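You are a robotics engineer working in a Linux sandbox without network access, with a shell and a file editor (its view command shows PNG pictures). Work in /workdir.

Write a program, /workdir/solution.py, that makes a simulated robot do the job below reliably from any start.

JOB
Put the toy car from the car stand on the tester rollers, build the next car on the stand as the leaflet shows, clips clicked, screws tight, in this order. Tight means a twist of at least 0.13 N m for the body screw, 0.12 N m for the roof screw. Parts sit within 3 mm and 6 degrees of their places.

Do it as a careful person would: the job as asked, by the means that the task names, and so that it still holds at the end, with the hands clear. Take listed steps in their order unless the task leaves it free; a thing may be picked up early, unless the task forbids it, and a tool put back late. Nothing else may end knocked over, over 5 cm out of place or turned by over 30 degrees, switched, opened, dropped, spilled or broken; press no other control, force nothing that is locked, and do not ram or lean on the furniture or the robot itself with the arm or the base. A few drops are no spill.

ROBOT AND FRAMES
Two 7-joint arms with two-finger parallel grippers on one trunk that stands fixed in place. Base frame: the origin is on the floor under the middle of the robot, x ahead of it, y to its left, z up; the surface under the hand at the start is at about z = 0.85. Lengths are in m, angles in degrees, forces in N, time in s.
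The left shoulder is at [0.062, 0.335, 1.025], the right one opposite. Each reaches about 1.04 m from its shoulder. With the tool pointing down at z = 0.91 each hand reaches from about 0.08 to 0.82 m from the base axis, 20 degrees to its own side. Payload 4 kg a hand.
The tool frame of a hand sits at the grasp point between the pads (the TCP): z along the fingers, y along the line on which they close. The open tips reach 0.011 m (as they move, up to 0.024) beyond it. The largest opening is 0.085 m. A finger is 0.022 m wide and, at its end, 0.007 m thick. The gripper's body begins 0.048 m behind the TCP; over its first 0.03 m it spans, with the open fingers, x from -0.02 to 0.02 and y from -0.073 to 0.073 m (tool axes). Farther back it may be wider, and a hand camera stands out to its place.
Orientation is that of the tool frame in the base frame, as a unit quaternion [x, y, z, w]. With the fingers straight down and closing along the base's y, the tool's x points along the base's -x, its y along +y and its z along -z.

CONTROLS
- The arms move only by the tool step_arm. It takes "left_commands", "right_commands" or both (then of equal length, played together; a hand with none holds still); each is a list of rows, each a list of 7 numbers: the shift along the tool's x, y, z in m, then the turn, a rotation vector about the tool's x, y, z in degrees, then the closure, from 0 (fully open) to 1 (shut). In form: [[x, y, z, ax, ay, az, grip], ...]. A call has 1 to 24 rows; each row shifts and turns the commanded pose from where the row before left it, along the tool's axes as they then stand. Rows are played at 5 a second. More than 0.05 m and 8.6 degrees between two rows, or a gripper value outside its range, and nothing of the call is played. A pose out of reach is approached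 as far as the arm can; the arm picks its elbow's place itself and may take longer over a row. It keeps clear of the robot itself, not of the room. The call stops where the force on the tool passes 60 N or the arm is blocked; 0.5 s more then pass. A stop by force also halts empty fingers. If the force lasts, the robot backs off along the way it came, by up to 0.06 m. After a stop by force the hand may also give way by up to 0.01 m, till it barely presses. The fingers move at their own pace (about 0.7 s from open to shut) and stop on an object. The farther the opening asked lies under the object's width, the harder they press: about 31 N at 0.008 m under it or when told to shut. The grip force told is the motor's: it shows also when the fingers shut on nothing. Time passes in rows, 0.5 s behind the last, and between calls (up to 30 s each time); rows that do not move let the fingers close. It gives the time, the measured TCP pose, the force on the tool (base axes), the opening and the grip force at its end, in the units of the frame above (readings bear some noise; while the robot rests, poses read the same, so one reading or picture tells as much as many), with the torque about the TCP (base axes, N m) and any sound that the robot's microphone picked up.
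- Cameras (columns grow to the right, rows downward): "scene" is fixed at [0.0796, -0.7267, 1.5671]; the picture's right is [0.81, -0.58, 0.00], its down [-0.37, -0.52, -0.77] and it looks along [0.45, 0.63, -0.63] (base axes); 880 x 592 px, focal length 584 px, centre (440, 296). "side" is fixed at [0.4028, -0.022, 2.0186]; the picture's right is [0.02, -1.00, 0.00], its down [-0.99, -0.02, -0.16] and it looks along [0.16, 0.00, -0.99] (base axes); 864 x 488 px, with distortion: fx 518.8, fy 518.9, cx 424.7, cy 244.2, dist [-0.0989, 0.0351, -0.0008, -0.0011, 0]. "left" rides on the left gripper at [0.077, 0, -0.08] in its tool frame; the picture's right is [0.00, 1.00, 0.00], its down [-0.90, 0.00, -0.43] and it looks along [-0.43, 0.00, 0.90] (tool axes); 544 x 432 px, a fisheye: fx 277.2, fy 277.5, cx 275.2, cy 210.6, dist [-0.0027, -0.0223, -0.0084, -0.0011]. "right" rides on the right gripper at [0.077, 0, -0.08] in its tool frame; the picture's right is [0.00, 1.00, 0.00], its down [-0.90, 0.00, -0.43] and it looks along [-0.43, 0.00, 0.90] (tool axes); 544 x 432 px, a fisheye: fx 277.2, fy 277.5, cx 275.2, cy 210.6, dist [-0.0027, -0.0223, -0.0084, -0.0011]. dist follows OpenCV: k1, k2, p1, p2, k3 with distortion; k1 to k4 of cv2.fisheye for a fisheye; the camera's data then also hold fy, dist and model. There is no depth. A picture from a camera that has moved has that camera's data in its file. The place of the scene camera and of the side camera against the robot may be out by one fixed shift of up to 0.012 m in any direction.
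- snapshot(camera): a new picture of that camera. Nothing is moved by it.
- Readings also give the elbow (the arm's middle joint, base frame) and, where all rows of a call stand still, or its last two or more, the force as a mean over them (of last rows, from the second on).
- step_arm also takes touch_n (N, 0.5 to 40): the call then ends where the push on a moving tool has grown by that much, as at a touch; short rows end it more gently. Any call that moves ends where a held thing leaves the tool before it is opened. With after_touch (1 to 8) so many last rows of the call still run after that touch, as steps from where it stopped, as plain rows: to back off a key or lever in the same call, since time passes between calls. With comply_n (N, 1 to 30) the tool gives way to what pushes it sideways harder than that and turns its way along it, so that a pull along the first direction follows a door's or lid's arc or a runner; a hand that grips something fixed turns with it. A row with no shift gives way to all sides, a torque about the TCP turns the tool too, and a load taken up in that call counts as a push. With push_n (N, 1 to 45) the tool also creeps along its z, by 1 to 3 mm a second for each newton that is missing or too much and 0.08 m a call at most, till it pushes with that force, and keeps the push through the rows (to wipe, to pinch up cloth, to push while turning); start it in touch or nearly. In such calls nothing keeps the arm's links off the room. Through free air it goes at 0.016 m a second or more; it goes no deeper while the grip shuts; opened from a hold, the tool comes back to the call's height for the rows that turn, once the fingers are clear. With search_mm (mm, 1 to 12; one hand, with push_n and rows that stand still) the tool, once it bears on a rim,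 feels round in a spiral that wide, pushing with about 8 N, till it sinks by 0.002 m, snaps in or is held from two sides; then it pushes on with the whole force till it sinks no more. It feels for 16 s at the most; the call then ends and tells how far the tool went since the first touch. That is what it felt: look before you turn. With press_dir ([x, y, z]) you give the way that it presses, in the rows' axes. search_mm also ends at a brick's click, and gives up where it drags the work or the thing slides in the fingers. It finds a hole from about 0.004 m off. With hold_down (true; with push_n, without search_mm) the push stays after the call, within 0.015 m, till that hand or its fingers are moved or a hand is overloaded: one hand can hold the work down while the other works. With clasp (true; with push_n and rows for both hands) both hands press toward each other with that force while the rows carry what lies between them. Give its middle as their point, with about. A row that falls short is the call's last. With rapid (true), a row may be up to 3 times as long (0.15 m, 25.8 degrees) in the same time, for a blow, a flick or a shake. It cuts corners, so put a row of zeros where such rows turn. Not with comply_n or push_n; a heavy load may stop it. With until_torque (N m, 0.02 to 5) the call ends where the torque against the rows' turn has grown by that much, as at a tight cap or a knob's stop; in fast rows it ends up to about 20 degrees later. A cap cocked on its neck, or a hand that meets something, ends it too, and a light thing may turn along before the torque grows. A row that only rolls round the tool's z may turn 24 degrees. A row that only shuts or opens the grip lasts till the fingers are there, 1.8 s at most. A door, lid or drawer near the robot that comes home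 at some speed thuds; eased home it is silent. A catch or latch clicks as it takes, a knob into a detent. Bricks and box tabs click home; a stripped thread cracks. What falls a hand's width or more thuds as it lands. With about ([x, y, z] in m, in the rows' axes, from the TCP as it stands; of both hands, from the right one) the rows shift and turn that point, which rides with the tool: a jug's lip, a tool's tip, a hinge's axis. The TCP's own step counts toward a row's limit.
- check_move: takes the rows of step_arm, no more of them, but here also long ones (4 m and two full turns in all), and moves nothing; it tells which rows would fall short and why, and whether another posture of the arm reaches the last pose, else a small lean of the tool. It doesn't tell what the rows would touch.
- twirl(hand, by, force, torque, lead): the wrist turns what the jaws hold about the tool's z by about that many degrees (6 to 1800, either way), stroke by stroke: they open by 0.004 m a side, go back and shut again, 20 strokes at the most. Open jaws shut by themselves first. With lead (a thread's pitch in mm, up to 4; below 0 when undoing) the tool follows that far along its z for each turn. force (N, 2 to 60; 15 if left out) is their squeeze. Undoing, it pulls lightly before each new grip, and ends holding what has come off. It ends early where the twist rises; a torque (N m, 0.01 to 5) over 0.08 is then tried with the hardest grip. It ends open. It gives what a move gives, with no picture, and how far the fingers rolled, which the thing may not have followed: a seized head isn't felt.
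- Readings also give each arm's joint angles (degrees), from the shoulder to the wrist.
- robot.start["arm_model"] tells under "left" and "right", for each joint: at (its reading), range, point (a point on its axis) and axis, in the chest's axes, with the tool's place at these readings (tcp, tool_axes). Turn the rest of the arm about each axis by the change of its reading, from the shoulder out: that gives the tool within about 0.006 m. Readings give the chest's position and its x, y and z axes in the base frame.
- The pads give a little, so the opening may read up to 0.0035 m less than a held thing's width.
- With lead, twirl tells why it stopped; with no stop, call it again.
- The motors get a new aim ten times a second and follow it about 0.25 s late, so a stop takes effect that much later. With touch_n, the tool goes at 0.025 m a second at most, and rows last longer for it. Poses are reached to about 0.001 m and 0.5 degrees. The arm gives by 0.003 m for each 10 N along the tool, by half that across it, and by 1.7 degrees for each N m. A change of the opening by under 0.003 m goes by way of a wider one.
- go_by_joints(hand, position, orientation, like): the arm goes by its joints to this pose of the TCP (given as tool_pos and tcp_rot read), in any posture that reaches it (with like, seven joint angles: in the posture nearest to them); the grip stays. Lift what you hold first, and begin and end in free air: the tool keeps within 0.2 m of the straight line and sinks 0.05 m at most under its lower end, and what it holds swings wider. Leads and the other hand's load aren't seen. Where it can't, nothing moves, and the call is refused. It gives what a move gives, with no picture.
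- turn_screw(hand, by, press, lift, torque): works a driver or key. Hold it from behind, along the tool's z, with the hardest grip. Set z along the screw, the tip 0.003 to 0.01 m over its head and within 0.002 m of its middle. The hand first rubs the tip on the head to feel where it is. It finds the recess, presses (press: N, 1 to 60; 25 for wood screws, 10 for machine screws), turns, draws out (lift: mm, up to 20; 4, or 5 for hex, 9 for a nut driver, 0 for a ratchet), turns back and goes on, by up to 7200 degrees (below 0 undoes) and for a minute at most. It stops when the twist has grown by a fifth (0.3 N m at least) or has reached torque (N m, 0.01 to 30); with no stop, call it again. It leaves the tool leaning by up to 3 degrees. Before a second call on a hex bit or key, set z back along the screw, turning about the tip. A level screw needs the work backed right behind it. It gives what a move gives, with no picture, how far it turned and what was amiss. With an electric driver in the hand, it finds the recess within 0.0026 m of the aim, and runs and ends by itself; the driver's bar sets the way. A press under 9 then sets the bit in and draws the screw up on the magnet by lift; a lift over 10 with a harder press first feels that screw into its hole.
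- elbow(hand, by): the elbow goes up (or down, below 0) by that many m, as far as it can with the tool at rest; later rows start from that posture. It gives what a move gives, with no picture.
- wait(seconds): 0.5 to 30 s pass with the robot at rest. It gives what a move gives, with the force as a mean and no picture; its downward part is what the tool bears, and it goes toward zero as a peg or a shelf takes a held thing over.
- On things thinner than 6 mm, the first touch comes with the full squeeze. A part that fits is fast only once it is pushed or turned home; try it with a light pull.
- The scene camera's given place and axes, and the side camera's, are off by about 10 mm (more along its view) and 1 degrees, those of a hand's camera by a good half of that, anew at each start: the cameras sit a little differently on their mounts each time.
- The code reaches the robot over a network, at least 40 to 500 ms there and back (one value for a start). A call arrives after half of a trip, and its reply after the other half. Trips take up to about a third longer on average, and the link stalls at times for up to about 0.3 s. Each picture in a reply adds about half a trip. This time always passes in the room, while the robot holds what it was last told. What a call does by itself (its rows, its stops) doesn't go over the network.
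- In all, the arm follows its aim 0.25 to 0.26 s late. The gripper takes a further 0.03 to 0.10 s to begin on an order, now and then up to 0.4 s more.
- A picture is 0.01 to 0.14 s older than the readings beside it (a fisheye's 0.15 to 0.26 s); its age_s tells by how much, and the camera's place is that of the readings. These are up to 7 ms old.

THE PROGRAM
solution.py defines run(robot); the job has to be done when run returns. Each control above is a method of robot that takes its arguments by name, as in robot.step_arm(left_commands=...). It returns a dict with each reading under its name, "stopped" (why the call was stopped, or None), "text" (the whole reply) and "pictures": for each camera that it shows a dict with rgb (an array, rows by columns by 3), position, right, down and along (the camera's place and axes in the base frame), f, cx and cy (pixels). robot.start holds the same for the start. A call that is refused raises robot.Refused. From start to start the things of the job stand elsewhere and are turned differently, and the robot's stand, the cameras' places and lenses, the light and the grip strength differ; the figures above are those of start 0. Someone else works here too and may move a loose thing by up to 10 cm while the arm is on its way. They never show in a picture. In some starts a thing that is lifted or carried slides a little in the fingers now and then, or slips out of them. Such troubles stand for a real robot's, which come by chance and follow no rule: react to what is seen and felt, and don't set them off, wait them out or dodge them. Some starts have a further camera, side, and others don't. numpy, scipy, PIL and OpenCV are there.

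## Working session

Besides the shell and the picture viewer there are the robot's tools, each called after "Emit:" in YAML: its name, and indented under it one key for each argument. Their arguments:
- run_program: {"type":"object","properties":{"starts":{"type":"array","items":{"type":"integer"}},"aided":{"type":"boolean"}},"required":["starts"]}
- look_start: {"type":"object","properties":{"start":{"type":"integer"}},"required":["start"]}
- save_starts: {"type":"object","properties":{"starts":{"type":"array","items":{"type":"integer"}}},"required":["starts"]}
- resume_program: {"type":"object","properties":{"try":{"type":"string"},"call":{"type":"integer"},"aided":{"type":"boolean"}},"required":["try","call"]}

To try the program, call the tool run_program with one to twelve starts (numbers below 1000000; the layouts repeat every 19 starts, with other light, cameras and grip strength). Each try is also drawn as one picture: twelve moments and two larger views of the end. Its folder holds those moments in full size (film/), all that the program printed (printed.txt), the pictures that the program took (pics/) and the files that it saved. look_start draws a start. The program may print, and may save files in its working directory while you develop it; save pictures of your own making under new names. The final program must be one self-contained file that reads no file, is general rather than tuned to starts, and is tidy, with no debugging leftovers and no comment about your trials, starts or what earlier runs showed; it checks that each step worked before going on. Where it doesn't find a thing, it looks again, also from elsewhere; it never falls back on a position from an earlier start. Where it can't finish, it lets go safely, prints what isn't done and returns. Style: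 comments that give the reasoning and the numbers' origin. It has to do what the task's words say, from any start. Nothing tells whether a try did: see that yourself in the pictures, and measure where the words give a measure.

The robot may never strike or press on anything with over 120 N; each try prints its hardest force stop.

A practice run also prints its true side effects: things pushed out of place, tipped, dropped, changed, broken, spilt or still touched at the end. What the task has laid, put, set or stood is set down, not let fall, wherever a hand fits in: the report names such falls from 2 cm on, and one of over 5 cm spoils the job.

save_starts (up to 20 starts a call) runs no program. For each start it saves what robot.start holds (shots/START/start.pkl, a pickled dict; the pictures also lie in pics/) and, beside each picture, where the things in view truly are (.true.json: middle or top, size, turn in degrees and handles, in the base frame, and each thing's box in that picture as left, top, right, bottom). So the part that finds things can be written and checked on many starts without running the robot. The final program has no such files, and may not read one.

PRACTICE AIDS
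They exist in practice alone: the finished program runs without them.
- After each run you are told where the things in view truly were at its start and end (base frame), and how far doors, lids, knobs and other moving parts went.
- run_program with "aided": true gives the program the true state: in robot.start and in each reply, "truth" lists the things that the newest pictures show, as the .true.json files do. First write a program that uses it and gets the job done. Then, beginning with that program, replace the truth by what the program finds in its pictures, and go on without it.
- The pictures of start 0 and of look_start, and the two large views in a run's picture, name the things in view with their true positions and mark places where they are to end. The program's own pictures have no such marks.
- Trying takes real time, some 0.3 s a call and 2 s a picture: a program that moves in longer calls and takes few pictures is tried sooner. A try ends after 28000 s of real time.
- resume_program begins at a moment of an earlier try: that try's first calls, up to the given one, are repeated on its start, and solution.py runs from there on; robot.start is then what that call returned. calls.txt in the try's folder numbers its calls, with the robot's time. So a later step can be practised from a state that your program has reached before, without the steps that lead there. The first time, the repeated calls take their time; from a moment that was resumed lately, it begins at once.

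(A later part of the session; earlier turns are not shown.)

View /workdir/dev/a.png

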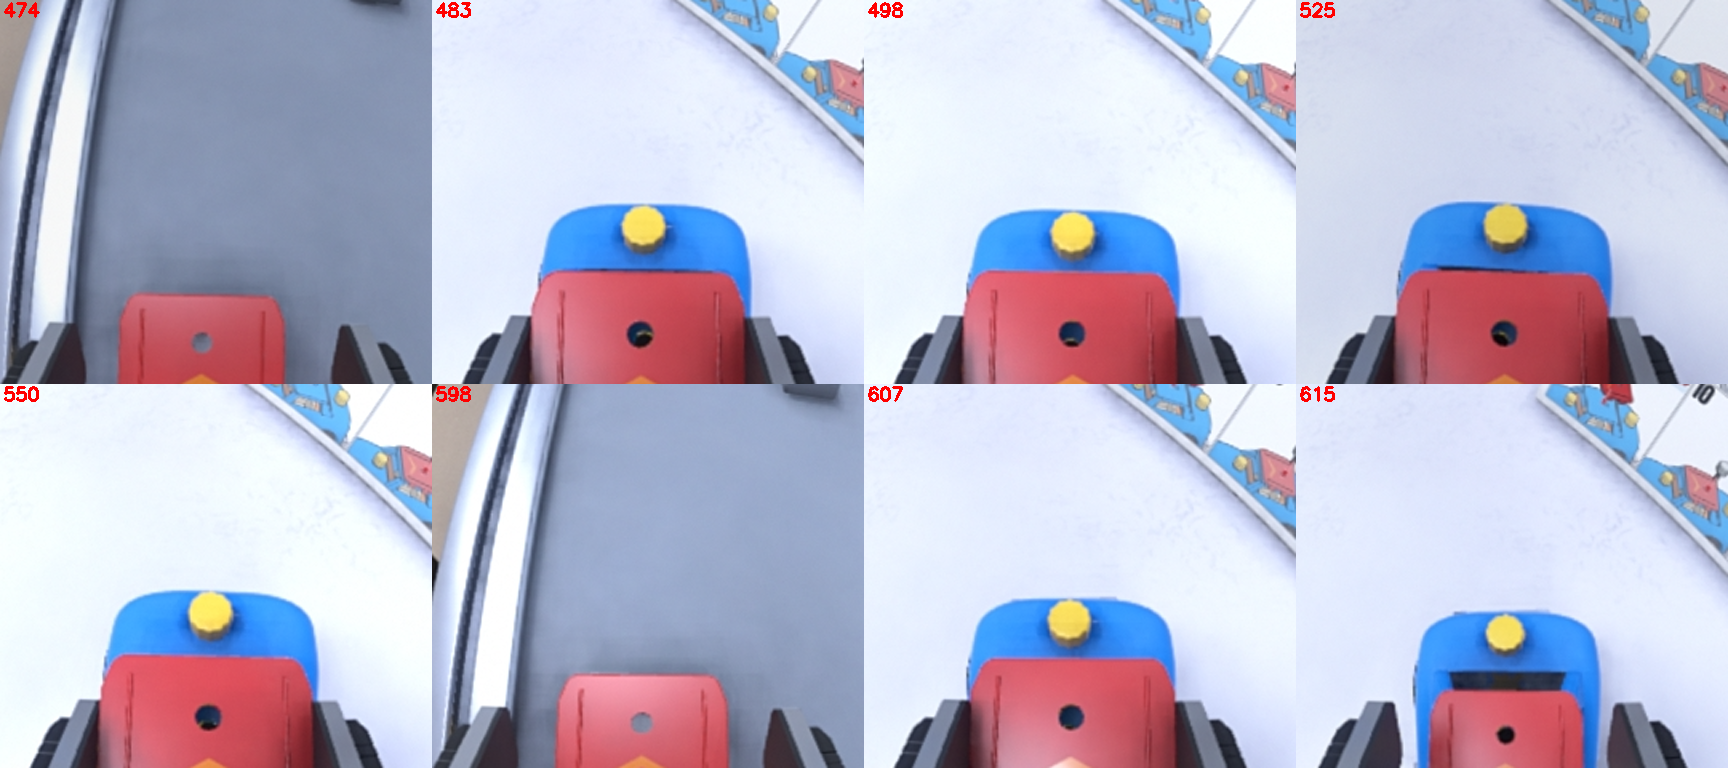

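Emit:
run_program:
  starts: [90,91,92,93]

```text
start 90: the program ran to its end; ended at 1493 s after 485 calls; force stops 0; side effects: none; picture: runs/025_start90/film.png
truly, at the start (base frame, m): toy car middle [0.637, 0.292, 0.915], turned -35.0 degrees; tester rollers top [0.835, -0.015, 0.899], turned -90.0 degrees; chassis middle [0.402, 0.21, 0.873], turned 3.0 degrees; ballast weight middle [0.392, -0.139, 0.862], turned -23.0 degrees; body shell middle [0.491, -0.215, 0.88], turned 0.0 degrees; front axle middle [0.489, -0.01, 0.878], turned 0.0 degrees; motor axle middle [0.489, -0.075, 0.879], turned 0.0 degrees; dashboard middle [0.404, -0.347, 0.867], turned -137.0 degrees; horn unit middle [0.472, 0.204, 0.858], turned -143.0 degrees; bucket seat middle [0.376, -0.097, 0.871], turned -46.0 degrees; bucket seat middle [0.333, 0.042, 0.867], turned -17.0 degrees; roof panel middle [0.399, -0.273, 0.869], turned 0.0 degrees; body screw middle [0.342, 0.007, 0.864], turned 145.0 degrees; body screw middle [0.33, -0.134, 0.864], turned 168.0 degrees; roof screw middle [0.548, 0.01, 0.864], turned -172.0 degrees; motor axle right wheel middle [0.452, -0.071, 0.873], turned to 0.0 degrees (shut 0.0, open 360.0)
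truly, at the end (base frame, m): toy car middle [0.835, -0.016, 0.934], turned -90.0 degrees; tester rollers top [0.835, -0.015, 0.899], turned -90.0 degrees; chassis middle [0.638, 0.292, 0.902], turned -35.0 degrees; ballast weight middle [0.621, 0.267, 0.9], turned -100.0 degrees; body shell middle [0.638, 0.292, 0.916], turned -35.0 degrees; front axle middle [0.61, 0.252, 0.902], turned 146.0 degrees; motor axle middle [0.665, 0.331, 0.903], turned -34.0 degrees; dashboard middle [0.632, 0.283, 0.91], turned -35.0 degrees; horn unit middle [0.638, 0.292, 0.901], turned 145.0 degrees; bucket seat middle [0.638, 0.315, 0.91], turned -35.0 degrees; bucket seat middle [0.66, 0.3, 0.91], turned -35.0 degrees; roof panel middle [0.648, 0.306, 0.941], turned -36.0 degrees; body screw middle [0.621, 0.268, 0.925], turned -138.0 degrees; body screw middle [0.675, 0.346, 0.925], turned -141.0 degrees; roof screw middle [0.652, 0.312, 0.942], turned 2.0 degrees; lot card middle [0.445, -0.505, 0.85], turned -86.0 degrees
truly, parts that move: motor axle right wheel turns from 0 (shut) to 360 (open) degrees: 0 at the start, 0 to 2.2 on the way, 1.6 at the end; front right wheel turns from 0 (shut) to 360 (open) degrees: -0 at the start, -0 to -0 on the way, -0 at the end; front axle right wheel turns from 0 (shut) to 360 (open) degrees: 0 at the start, -2 to 0 on the way, -2 at the end; motor axle left wheel turns from 0 (shut) to 360 (open) degrees: 0 at the start, 0 to 1.9 on the way, 1.3 at the end; front axle left wheel turns from 0 (shut) to 360 (open) degrees: 0 at the start, -3.4 to 0 on the way, -2.9 at the end; direction switch slides from -5 (shut) to 5 (open) mm: -5 at the start, -5 to -5 on the way, -5 at the end; top drawer slides from 0 (shut) to 380 (open) mm: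 0 at the start, 0 to 0 on the way, 0 at the end; start button slides from 0 (shut) to 3 (open) mm: -0 at the start, -0 to -0 on the way, -0 at the end
all done

start 91: the program ran to its end; ended at 1341 s after 490 calls; force stops 0; side effects: none; picture: runs/025_start91/film.png
truly, at the start (base frame, m): toy car middle [0.587, 0.192, 0.915], turned -35.0 degrees; tester rollers top [0.785, -0.115, 0.899], turned -90.0 degrees; chassis middle [0.357, 0.053, 0.878], turned -25.0 degrees; ballast weight middle [0.334, -0.265, 0.862], turned -28.0 degrees; body shell middle [0.441, -0.315, 0.88], turned 0.0 degrees; front axle middle [0.439, -0.11, 0.878], turned 0.0 degrees; motor axle middle [0.439, -0.175, 0.879], turned 0.0 degrees; dashboard middle [0.336, -0.211, 0.871], turned 77.0 degrees; horn unit middle [0.26, -0.114, 0.858], turned -74.0 degrees; bucket seat middle [0.326, -0.127, 0.871], turned 159.0 degrees; bucket seat middle [0.27, -0.433, 0.867], turned 160.0 degrees; roof panel middle [0.349, -0.373, 0.869], turned 0.0 degrees; body screw middle [0.5, 0.046, 0.864], turned 36.0 degrees; body screw middle [0.374, -0.169, 0.868], turned 59.0 degrees; roof screw middle [0.479, -0.042, 0.868], turned -114.0 degrees; direction switch middle [0.615, -0.265, 1.039], slid to -0.005 (shut -0.005, open 0.005)
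truly, at the end (base frame, m): toy car middle [0.785, -0.115, 0.934], turned -90.0 degrees; tester rollers top [0.785, -0.115, 0.899], turned -90.0 degrees; chassis middle [0.587, 0.191, 0.902], turned -35.0 degrees; ballast weight middle [0.57, 0.167, 0.9], turned 79.0 degrees; body shell middle [0.587, 0.192, 0.916], turned -34.0 degrees; front axle middle [0.559, 0.151, 0.902], turned 146.0 degrees; motor axle middle [0.614, 0.23, 0.903], turned -35.0 degrees; dashboard middle [0.581, 0.183, 0.91], turned -35.0 degrees; horn unit middle [0.587, 0.192, 0.901], turned -35.0 degrees; bucket seat middle [0.587, 0.215, 0.91], turned -34.0 degrees; bucket seat middle [0.609, 0.199, 0.91], turned -35.0 degrees; roof panel middle [0.597, 0.206, 0.941], turned -34.0 degrees; body screw middle [0.57, 0.167, 0.925], turned -42.0 degrees; body screw middle [0.624, 0.245, 0.925], turned 172.0 degrees; roof screw middle [0.601, 0.211, 0.942], turned 46.0 degrees; lot card middle [0.395, -0.605, 0.85], turned -86.0 degrees
truly, parts that move: direction switch slides from -5 (shut) to 5 (open) mm: -5 at the start, -5 to -5 on the way, -5 at the end; front right wheel turns from 0 (shut) to 360 (open) degrees: -0 at the start, -0 to -0 on the way, -0 at the end; front axle left wheel turns from 0 (shut) to 360 (open) degrees: 0 at the start, -1.3 to 0 on the way, -1.3 at the end; front axle right wheel turns from 0 (shut) to 360 (open) degrees: 0 at the start, -1 to 0 on the way, -1 at the end; motor axle right wheel turns from 0 (shut) to 360 (open) degrees: 0 at the start, 0 to 33.9 on the way, 33.9 at the end; start button slides from 0 (shut) to 3 (open) mm: -0 at the start, -0 to -0 on the way, -0 at the end; motor axle left wheel turns from 0 (shut) to 360 (open) degrees: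 -0 at the start, -0 to 2.2 on the way, 2.2 at the end; top drawer slides from 0 (shut) to 380 (open) mm: 0 at the start, 0 to 0 on the way, 0 at the end
all done

start 92: the program ran to its end; ended at 1427 s after 489 calls; force stops 0; side effects: none; picture: runs/025_start92/film.png
truly, at the start (base frame, m): toy car middle [0.587, 0.192, 0.915], turned -35.0 degrees; tester rollers top [0.785, -0.115, 0.899], turned -90.0 degrees; chassis middle [0.349, -0.015, 0.878], turned 0.0 degrees; ballast weight middle [0.337, -0.176, 0.862], turned 51.0 degrees; body shell middle [0.441, -0.315, 0.88], turned 0.0 degrees; front axle middle [0.439, -0.11, 0.878], turned 0.0 degrees; motor axle middle [0.439, -0.175, 0.879], turned 0.0 degrees; dashboard middle [0.365, -0.253, 0.871], turned -26.0 degrees; horn unit middle [0.284, -0.245, 0.858], turned -124.0 degrees; bucket seat middle [0.463, -0.019, 0.871], turned -102.0 degrees; bucket seat middle [0.263, -0.41, 0.867], turned -108.0 degrees; roof panel middle [0.349, -0.372, 0.869], turned 0.0 degrees; body screw middle [0.496, -0.088, 0.864], turned -107.0 degrees; body screw middle [0.266, 0.05, 0.864], turned -164.0 degrees; roof screw middle [0.464, 0.179, 0.864], turned 38.0 degrees; direction switch middle [0.616, -0.265, 1.039], slid to -0.005 (shut -0.005, open 0.005)
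truly, at the end (base frame, m): toy car middle [0.785, -0.114, 0.934], turned -90.0 degrees; tester rollers top [0.785, -0.115, 0.899], turned -90.0 degrees; chassis middle [0.588, 0.193, 0.902], turned -35.0 degrees; ballast weight middle [0.571, 0.168, 0.9], turned -48.0 degrees; body shell middle [0.587, 0.193, 0.916], turned -36.0 degrees; front axle middle [0.56, 0.152, 0.902], turned 146.0 degrees; motor axle middle [0.615, 0.231, 0.903], turned -34.0 degrees; dashboard middle [0.582, 0.184, 0.91], turned -35.0 degrees; horn unit middle [0.588, 0.193, 0.901], turned -35.0 degrees; bucket seat middle [0.61, 0.201, 0.91], turned -35.0 degrees; bucket seat middle [0.588, 0.216, 0.91], turned -35.0 degrees; roof panel middle [0.598, 0.207, 0.941], turned -35.0 degrees; body screw middle [0.625, 0.246, 0.925], turned -26.0 degrees; body screw middle [0.571, 0.168, 0.925], turned -10.0 degrees; roof screw middle [0.602, 0.212, 0.942], turned -149.0 degrees; lot card middle [0.395, -0.605, 0.85], turned -86.0 degrees
truly, parts that move: direction switch slides from -5 (shut) to 5 (open) mm: -5 at the start, -5 to -5 on the way, -5 at the end; front right wheel turns from 0 (shut) to 360 (open) degrees: -0 at the start, -0 to -0 on the way, -0 at the end; front axle left wheel turns from 0 (shut) to 360 (open) degrees: 0 at the start, -0.5 to 0 on the way, -0.2 at the end; front axle right wheel turns from 0 (shut) to 360 (open) degrees: 0 at the start, -0.5 to 0 on the way, -0.5 at the end; motor axle right wheel turns from 0 (shut) to 360 (open) degrees: 0 at the start, -0.2 to 1.4 on the way, 0.4 at the end; start button slides from 0 (shut) to 3 (open) mm: -0 at the start, -0 to -0 on the way, -0 at the end; motor axle left wheel turns from 0 (shut) to 360 (open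) degrees: -0 at the start, -0 to 2.1 on the way, 2.1 at the end; top drawer slides from 0 (shut) to 380 (open) mm: 0 at the start, 0 to 0 on the way, 0 at the end
horn: a finger came down on something
all done

start 93: the program ran to its end; ended at 755 s after 275 calls; force stops 0; side effects: car tipped; picture: runs/025_start93/film.png
truly, at the start (base frame, m): toy car middle [0.587, 0.242, 0.915], turned -35.0 degrees; tester rollers top [0.785, -0.065, 0.899], turned -90.0 degrees; chassis middle [0.349, 0.035, 0.878], turned 0.0 degrees; ballast weight middle [0.424, 0.121, 0.862], turned -111.0 degrees; body shell middle [0.441, -0.265, 0.88], turned 0.0 degrees; front axle middle [0.439, -0.06, 0.878], turned 0.0 degrees; motor axle middle [0.439, -0.125, 0.879], turned 0.0 degrees; dashboard middle [0.347, -0.197, 0.871], turned 77.0 degrees; horn unit middle [0.279, -0.316, 0.858], turned 17.0 degrees; bucket seat middle [0.264, -0.114, 0.867], turned 96.0 degrees; bucket seat middle [0.284, -0.201, 0.867], turned -23.0 degrees; roof panel middle [0.349, -0.323, 0.869], turned 0.0 degrees; body screw middle [0.437, 0.219, 0.864], turned -136.0 degrees; body screw middle [0.269, -0.033, 0.864], turned 176.0 degrees; roof screw middle [0.363, -0.115, 0.868], turned -83.0 degrees; direction switch middle [0.615, -0.215, 1.039], slid to -0.005 (shut -0.005, open 0.005)
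truly, at the end (base frame, m): toy car middle [0.731, 0.082, 0.88], turned 127.0 degrees; tester rollers top [0.785, -0.065, 0.899], turned -90.0 degrees; chassis middle [0.349, 0.035, 0.878], turned 0.0 degrees; ballast weight middle [0.424, 0.121, 0.862], turned -111.0 degrees; body shell middle [0.441, -0.265, 0.88], turned 0.0 degrees; front axle middle [0.439, -0.06, 0.878], turned 0.0 degrees; motor axle middle [0.439, -0.125, 0.879], turned 0.0 degrees; dashboard middle [0.347, -0.197, 0.871], turned 77.0 degrees; horn unit middle [0.279, -0.316, 0.858], turned 17.0 degrees; bucket seat middle [0.264, -0.114, 0.867], turned 96.0 degrees; bucket seat middle [0.284, -0.201, 0.867], turned -23.0 degrees; roof panel middle [0.349, -0.323, 0.869], turned 0.0 degrees; body screw middle [0.269, -0.033, 0.864], turned 176.0 degrees; roof screw middle [0.363, -0.115, 0.868], turned -83.0 degrees; lot card middle [0.395, -0.555, 0.85], turned -86.0 degrees; front left wheel middle [0.373, 0.775, 0.878], turned to 0.1 degrees (shut 0.0, open 360.0)
truly, parts that move: direction switch slides from -5 (shut) to 5 (open) mm: -5 at the start, -5 to -5 on the way, -5 at the end; front right wheel turns from 0 (shut) to 360 (open) degrees: -0 at the start, -0 to -0 on the way, -0 at the end; front axle right wheel turns from 0 (shut) to 360 (open) degrees: 0 at the start, 0 to 0 on the way, 0 at the end; front axle left wheel turns from 0 (shut) to 360 (open) degrees: 0 at the start, 0 to 0 on the way, 0 at the end; motor axle right wheel turns from 0 (shut) to 360 (open) degrees: 0 at the start, 0 to 0 on the way, 0 at the end; motor axle left wheel turns from 0 (shut) to 360 (open) degrees: 0 at the start, 0 to 0 on the way, 0 at the end; start button slides from 0 (shut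) to 3 (open) mm: -0 at the start, -0 to -0 on the way, -0 at the end; rear left wheel turns from 0 (shut) to 360 (open) degrees: -39.9 at the start, -39.9 to -39.9 on the way, -39.9 at the end
old car: it slipped out of the fingers
old car: it was not found
old car: it was not found
old car: it was not found
old car: it was not found
not done: old car, chassis, motor axle, front axle, horn, ballast ring, left seat, right seat, dashboard, body, front body screw, rear body screw, roof, roof screw, centring the new car
```

```bash
cd /workdir && md5sum solution.py runs/024_start82/solution.py runs/025_start93/solution.py && python3 - <<'E'
import cv2,numpy as np,glob
def last(run,n):
    fs=sorted(glob.glob(f'/workdir/runs/{run}/pics/*.png'));im=cv2.imread(fs[-1]);im=cv2.resize(im,(400,318));cv2.putText(im,n,(3,20),0,.7,(0,0,255),2);return im
ims=[last(f'024_start{s}',str(s)) for s in range(82,90)]+[last(f'025_start{s}',str(s)) for s in range(90,93)]
ims.append(np.zeros_like(ims[0]))
cv2.imwrite('/workdir/dev/a.png',np.vstack([np.hstack(ims[i:i+4]) for i in (0,4,8)]))
E
for s in 90 91 92; do echo "S$s twirl: $(grep -c twirl runs/025_start$s/calls.txt)"; done
```

```text
22b69e70568afb7fb13e99a3c56ab79c  solution.py
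22b69e70568afb7fb13e99a3c56ab79c  runs/024_start82/solution.py
22b69e70568afb7fb13e99a3c56ab79c  runs/025_start93/solution.py
S90 twirl: 3
S91 twirl: 3
S92 twirl: 3
```

View /workdir/dev/a.png

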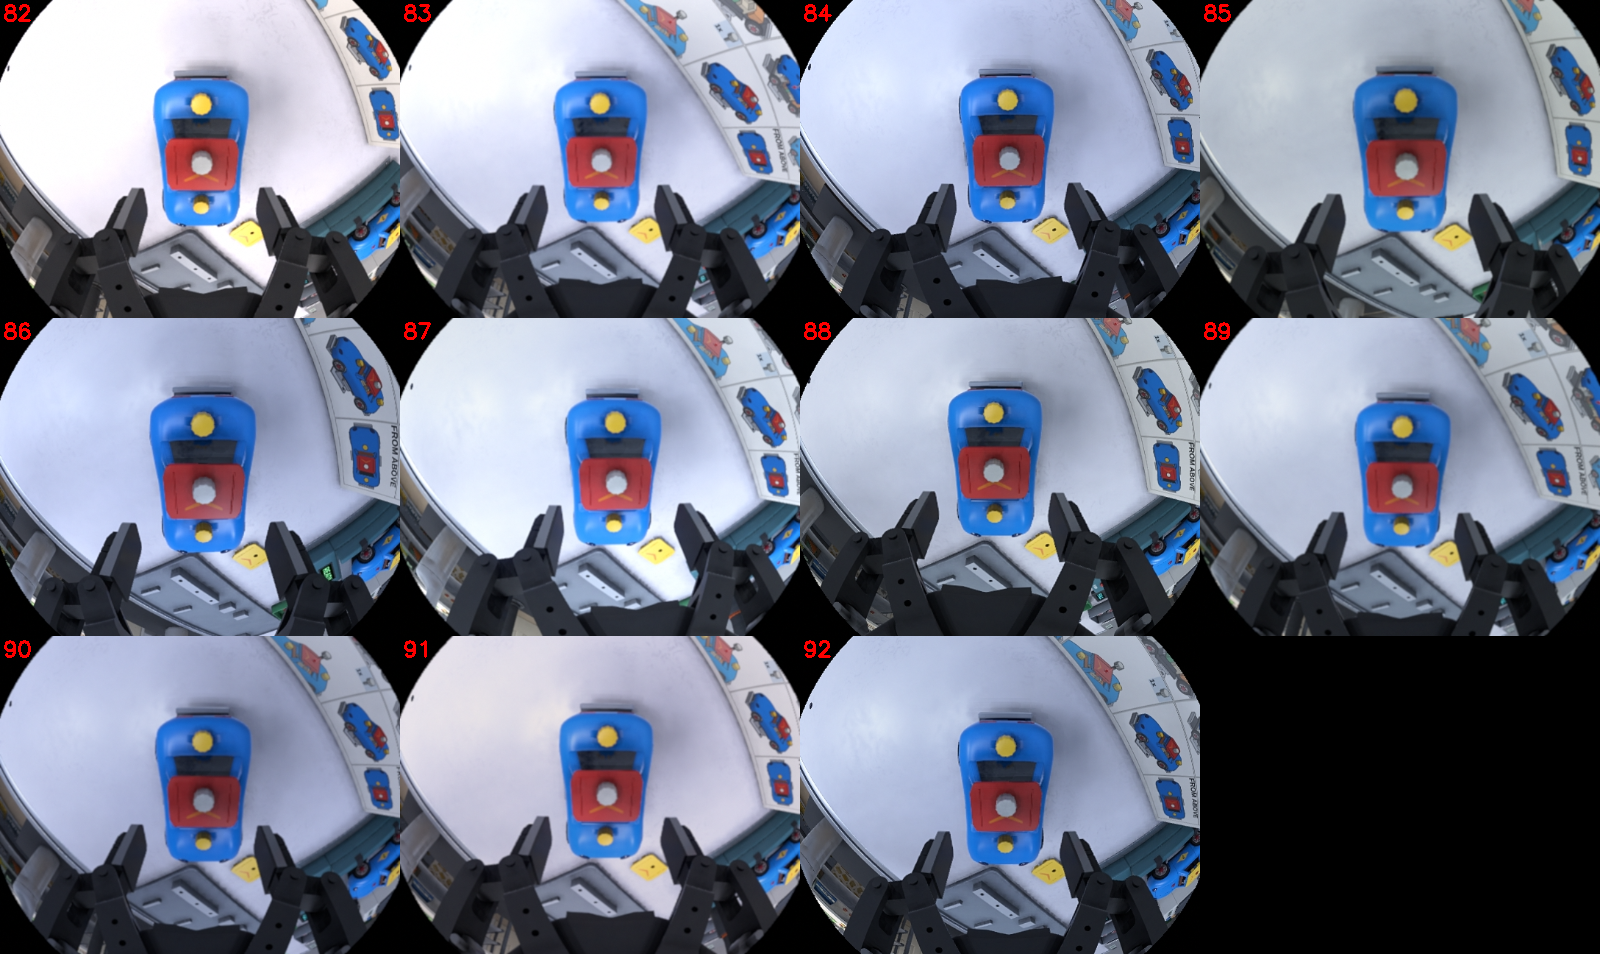

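View /workdir/runs/025_start93/film.png

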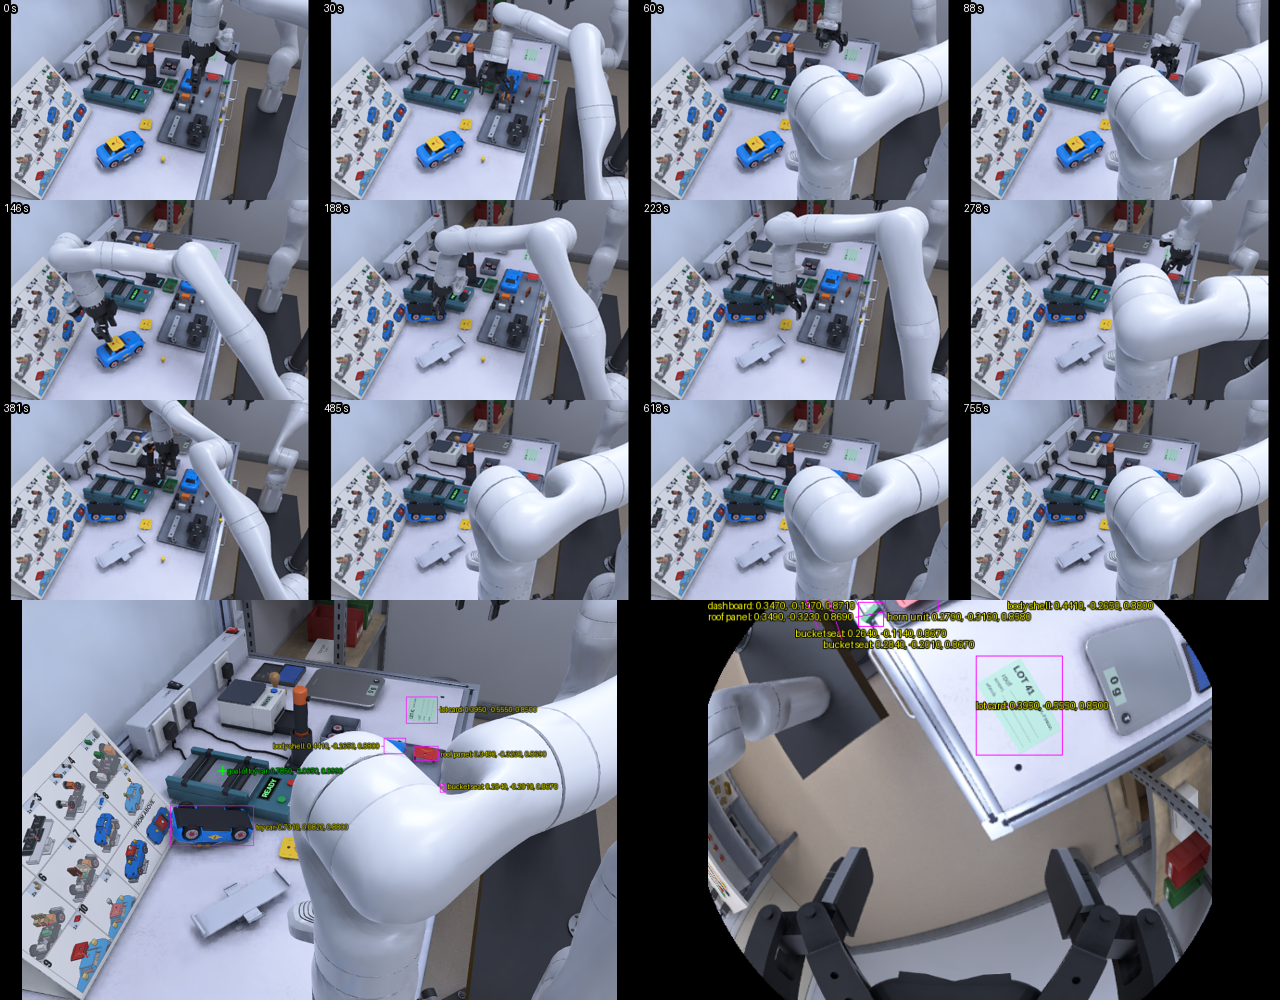

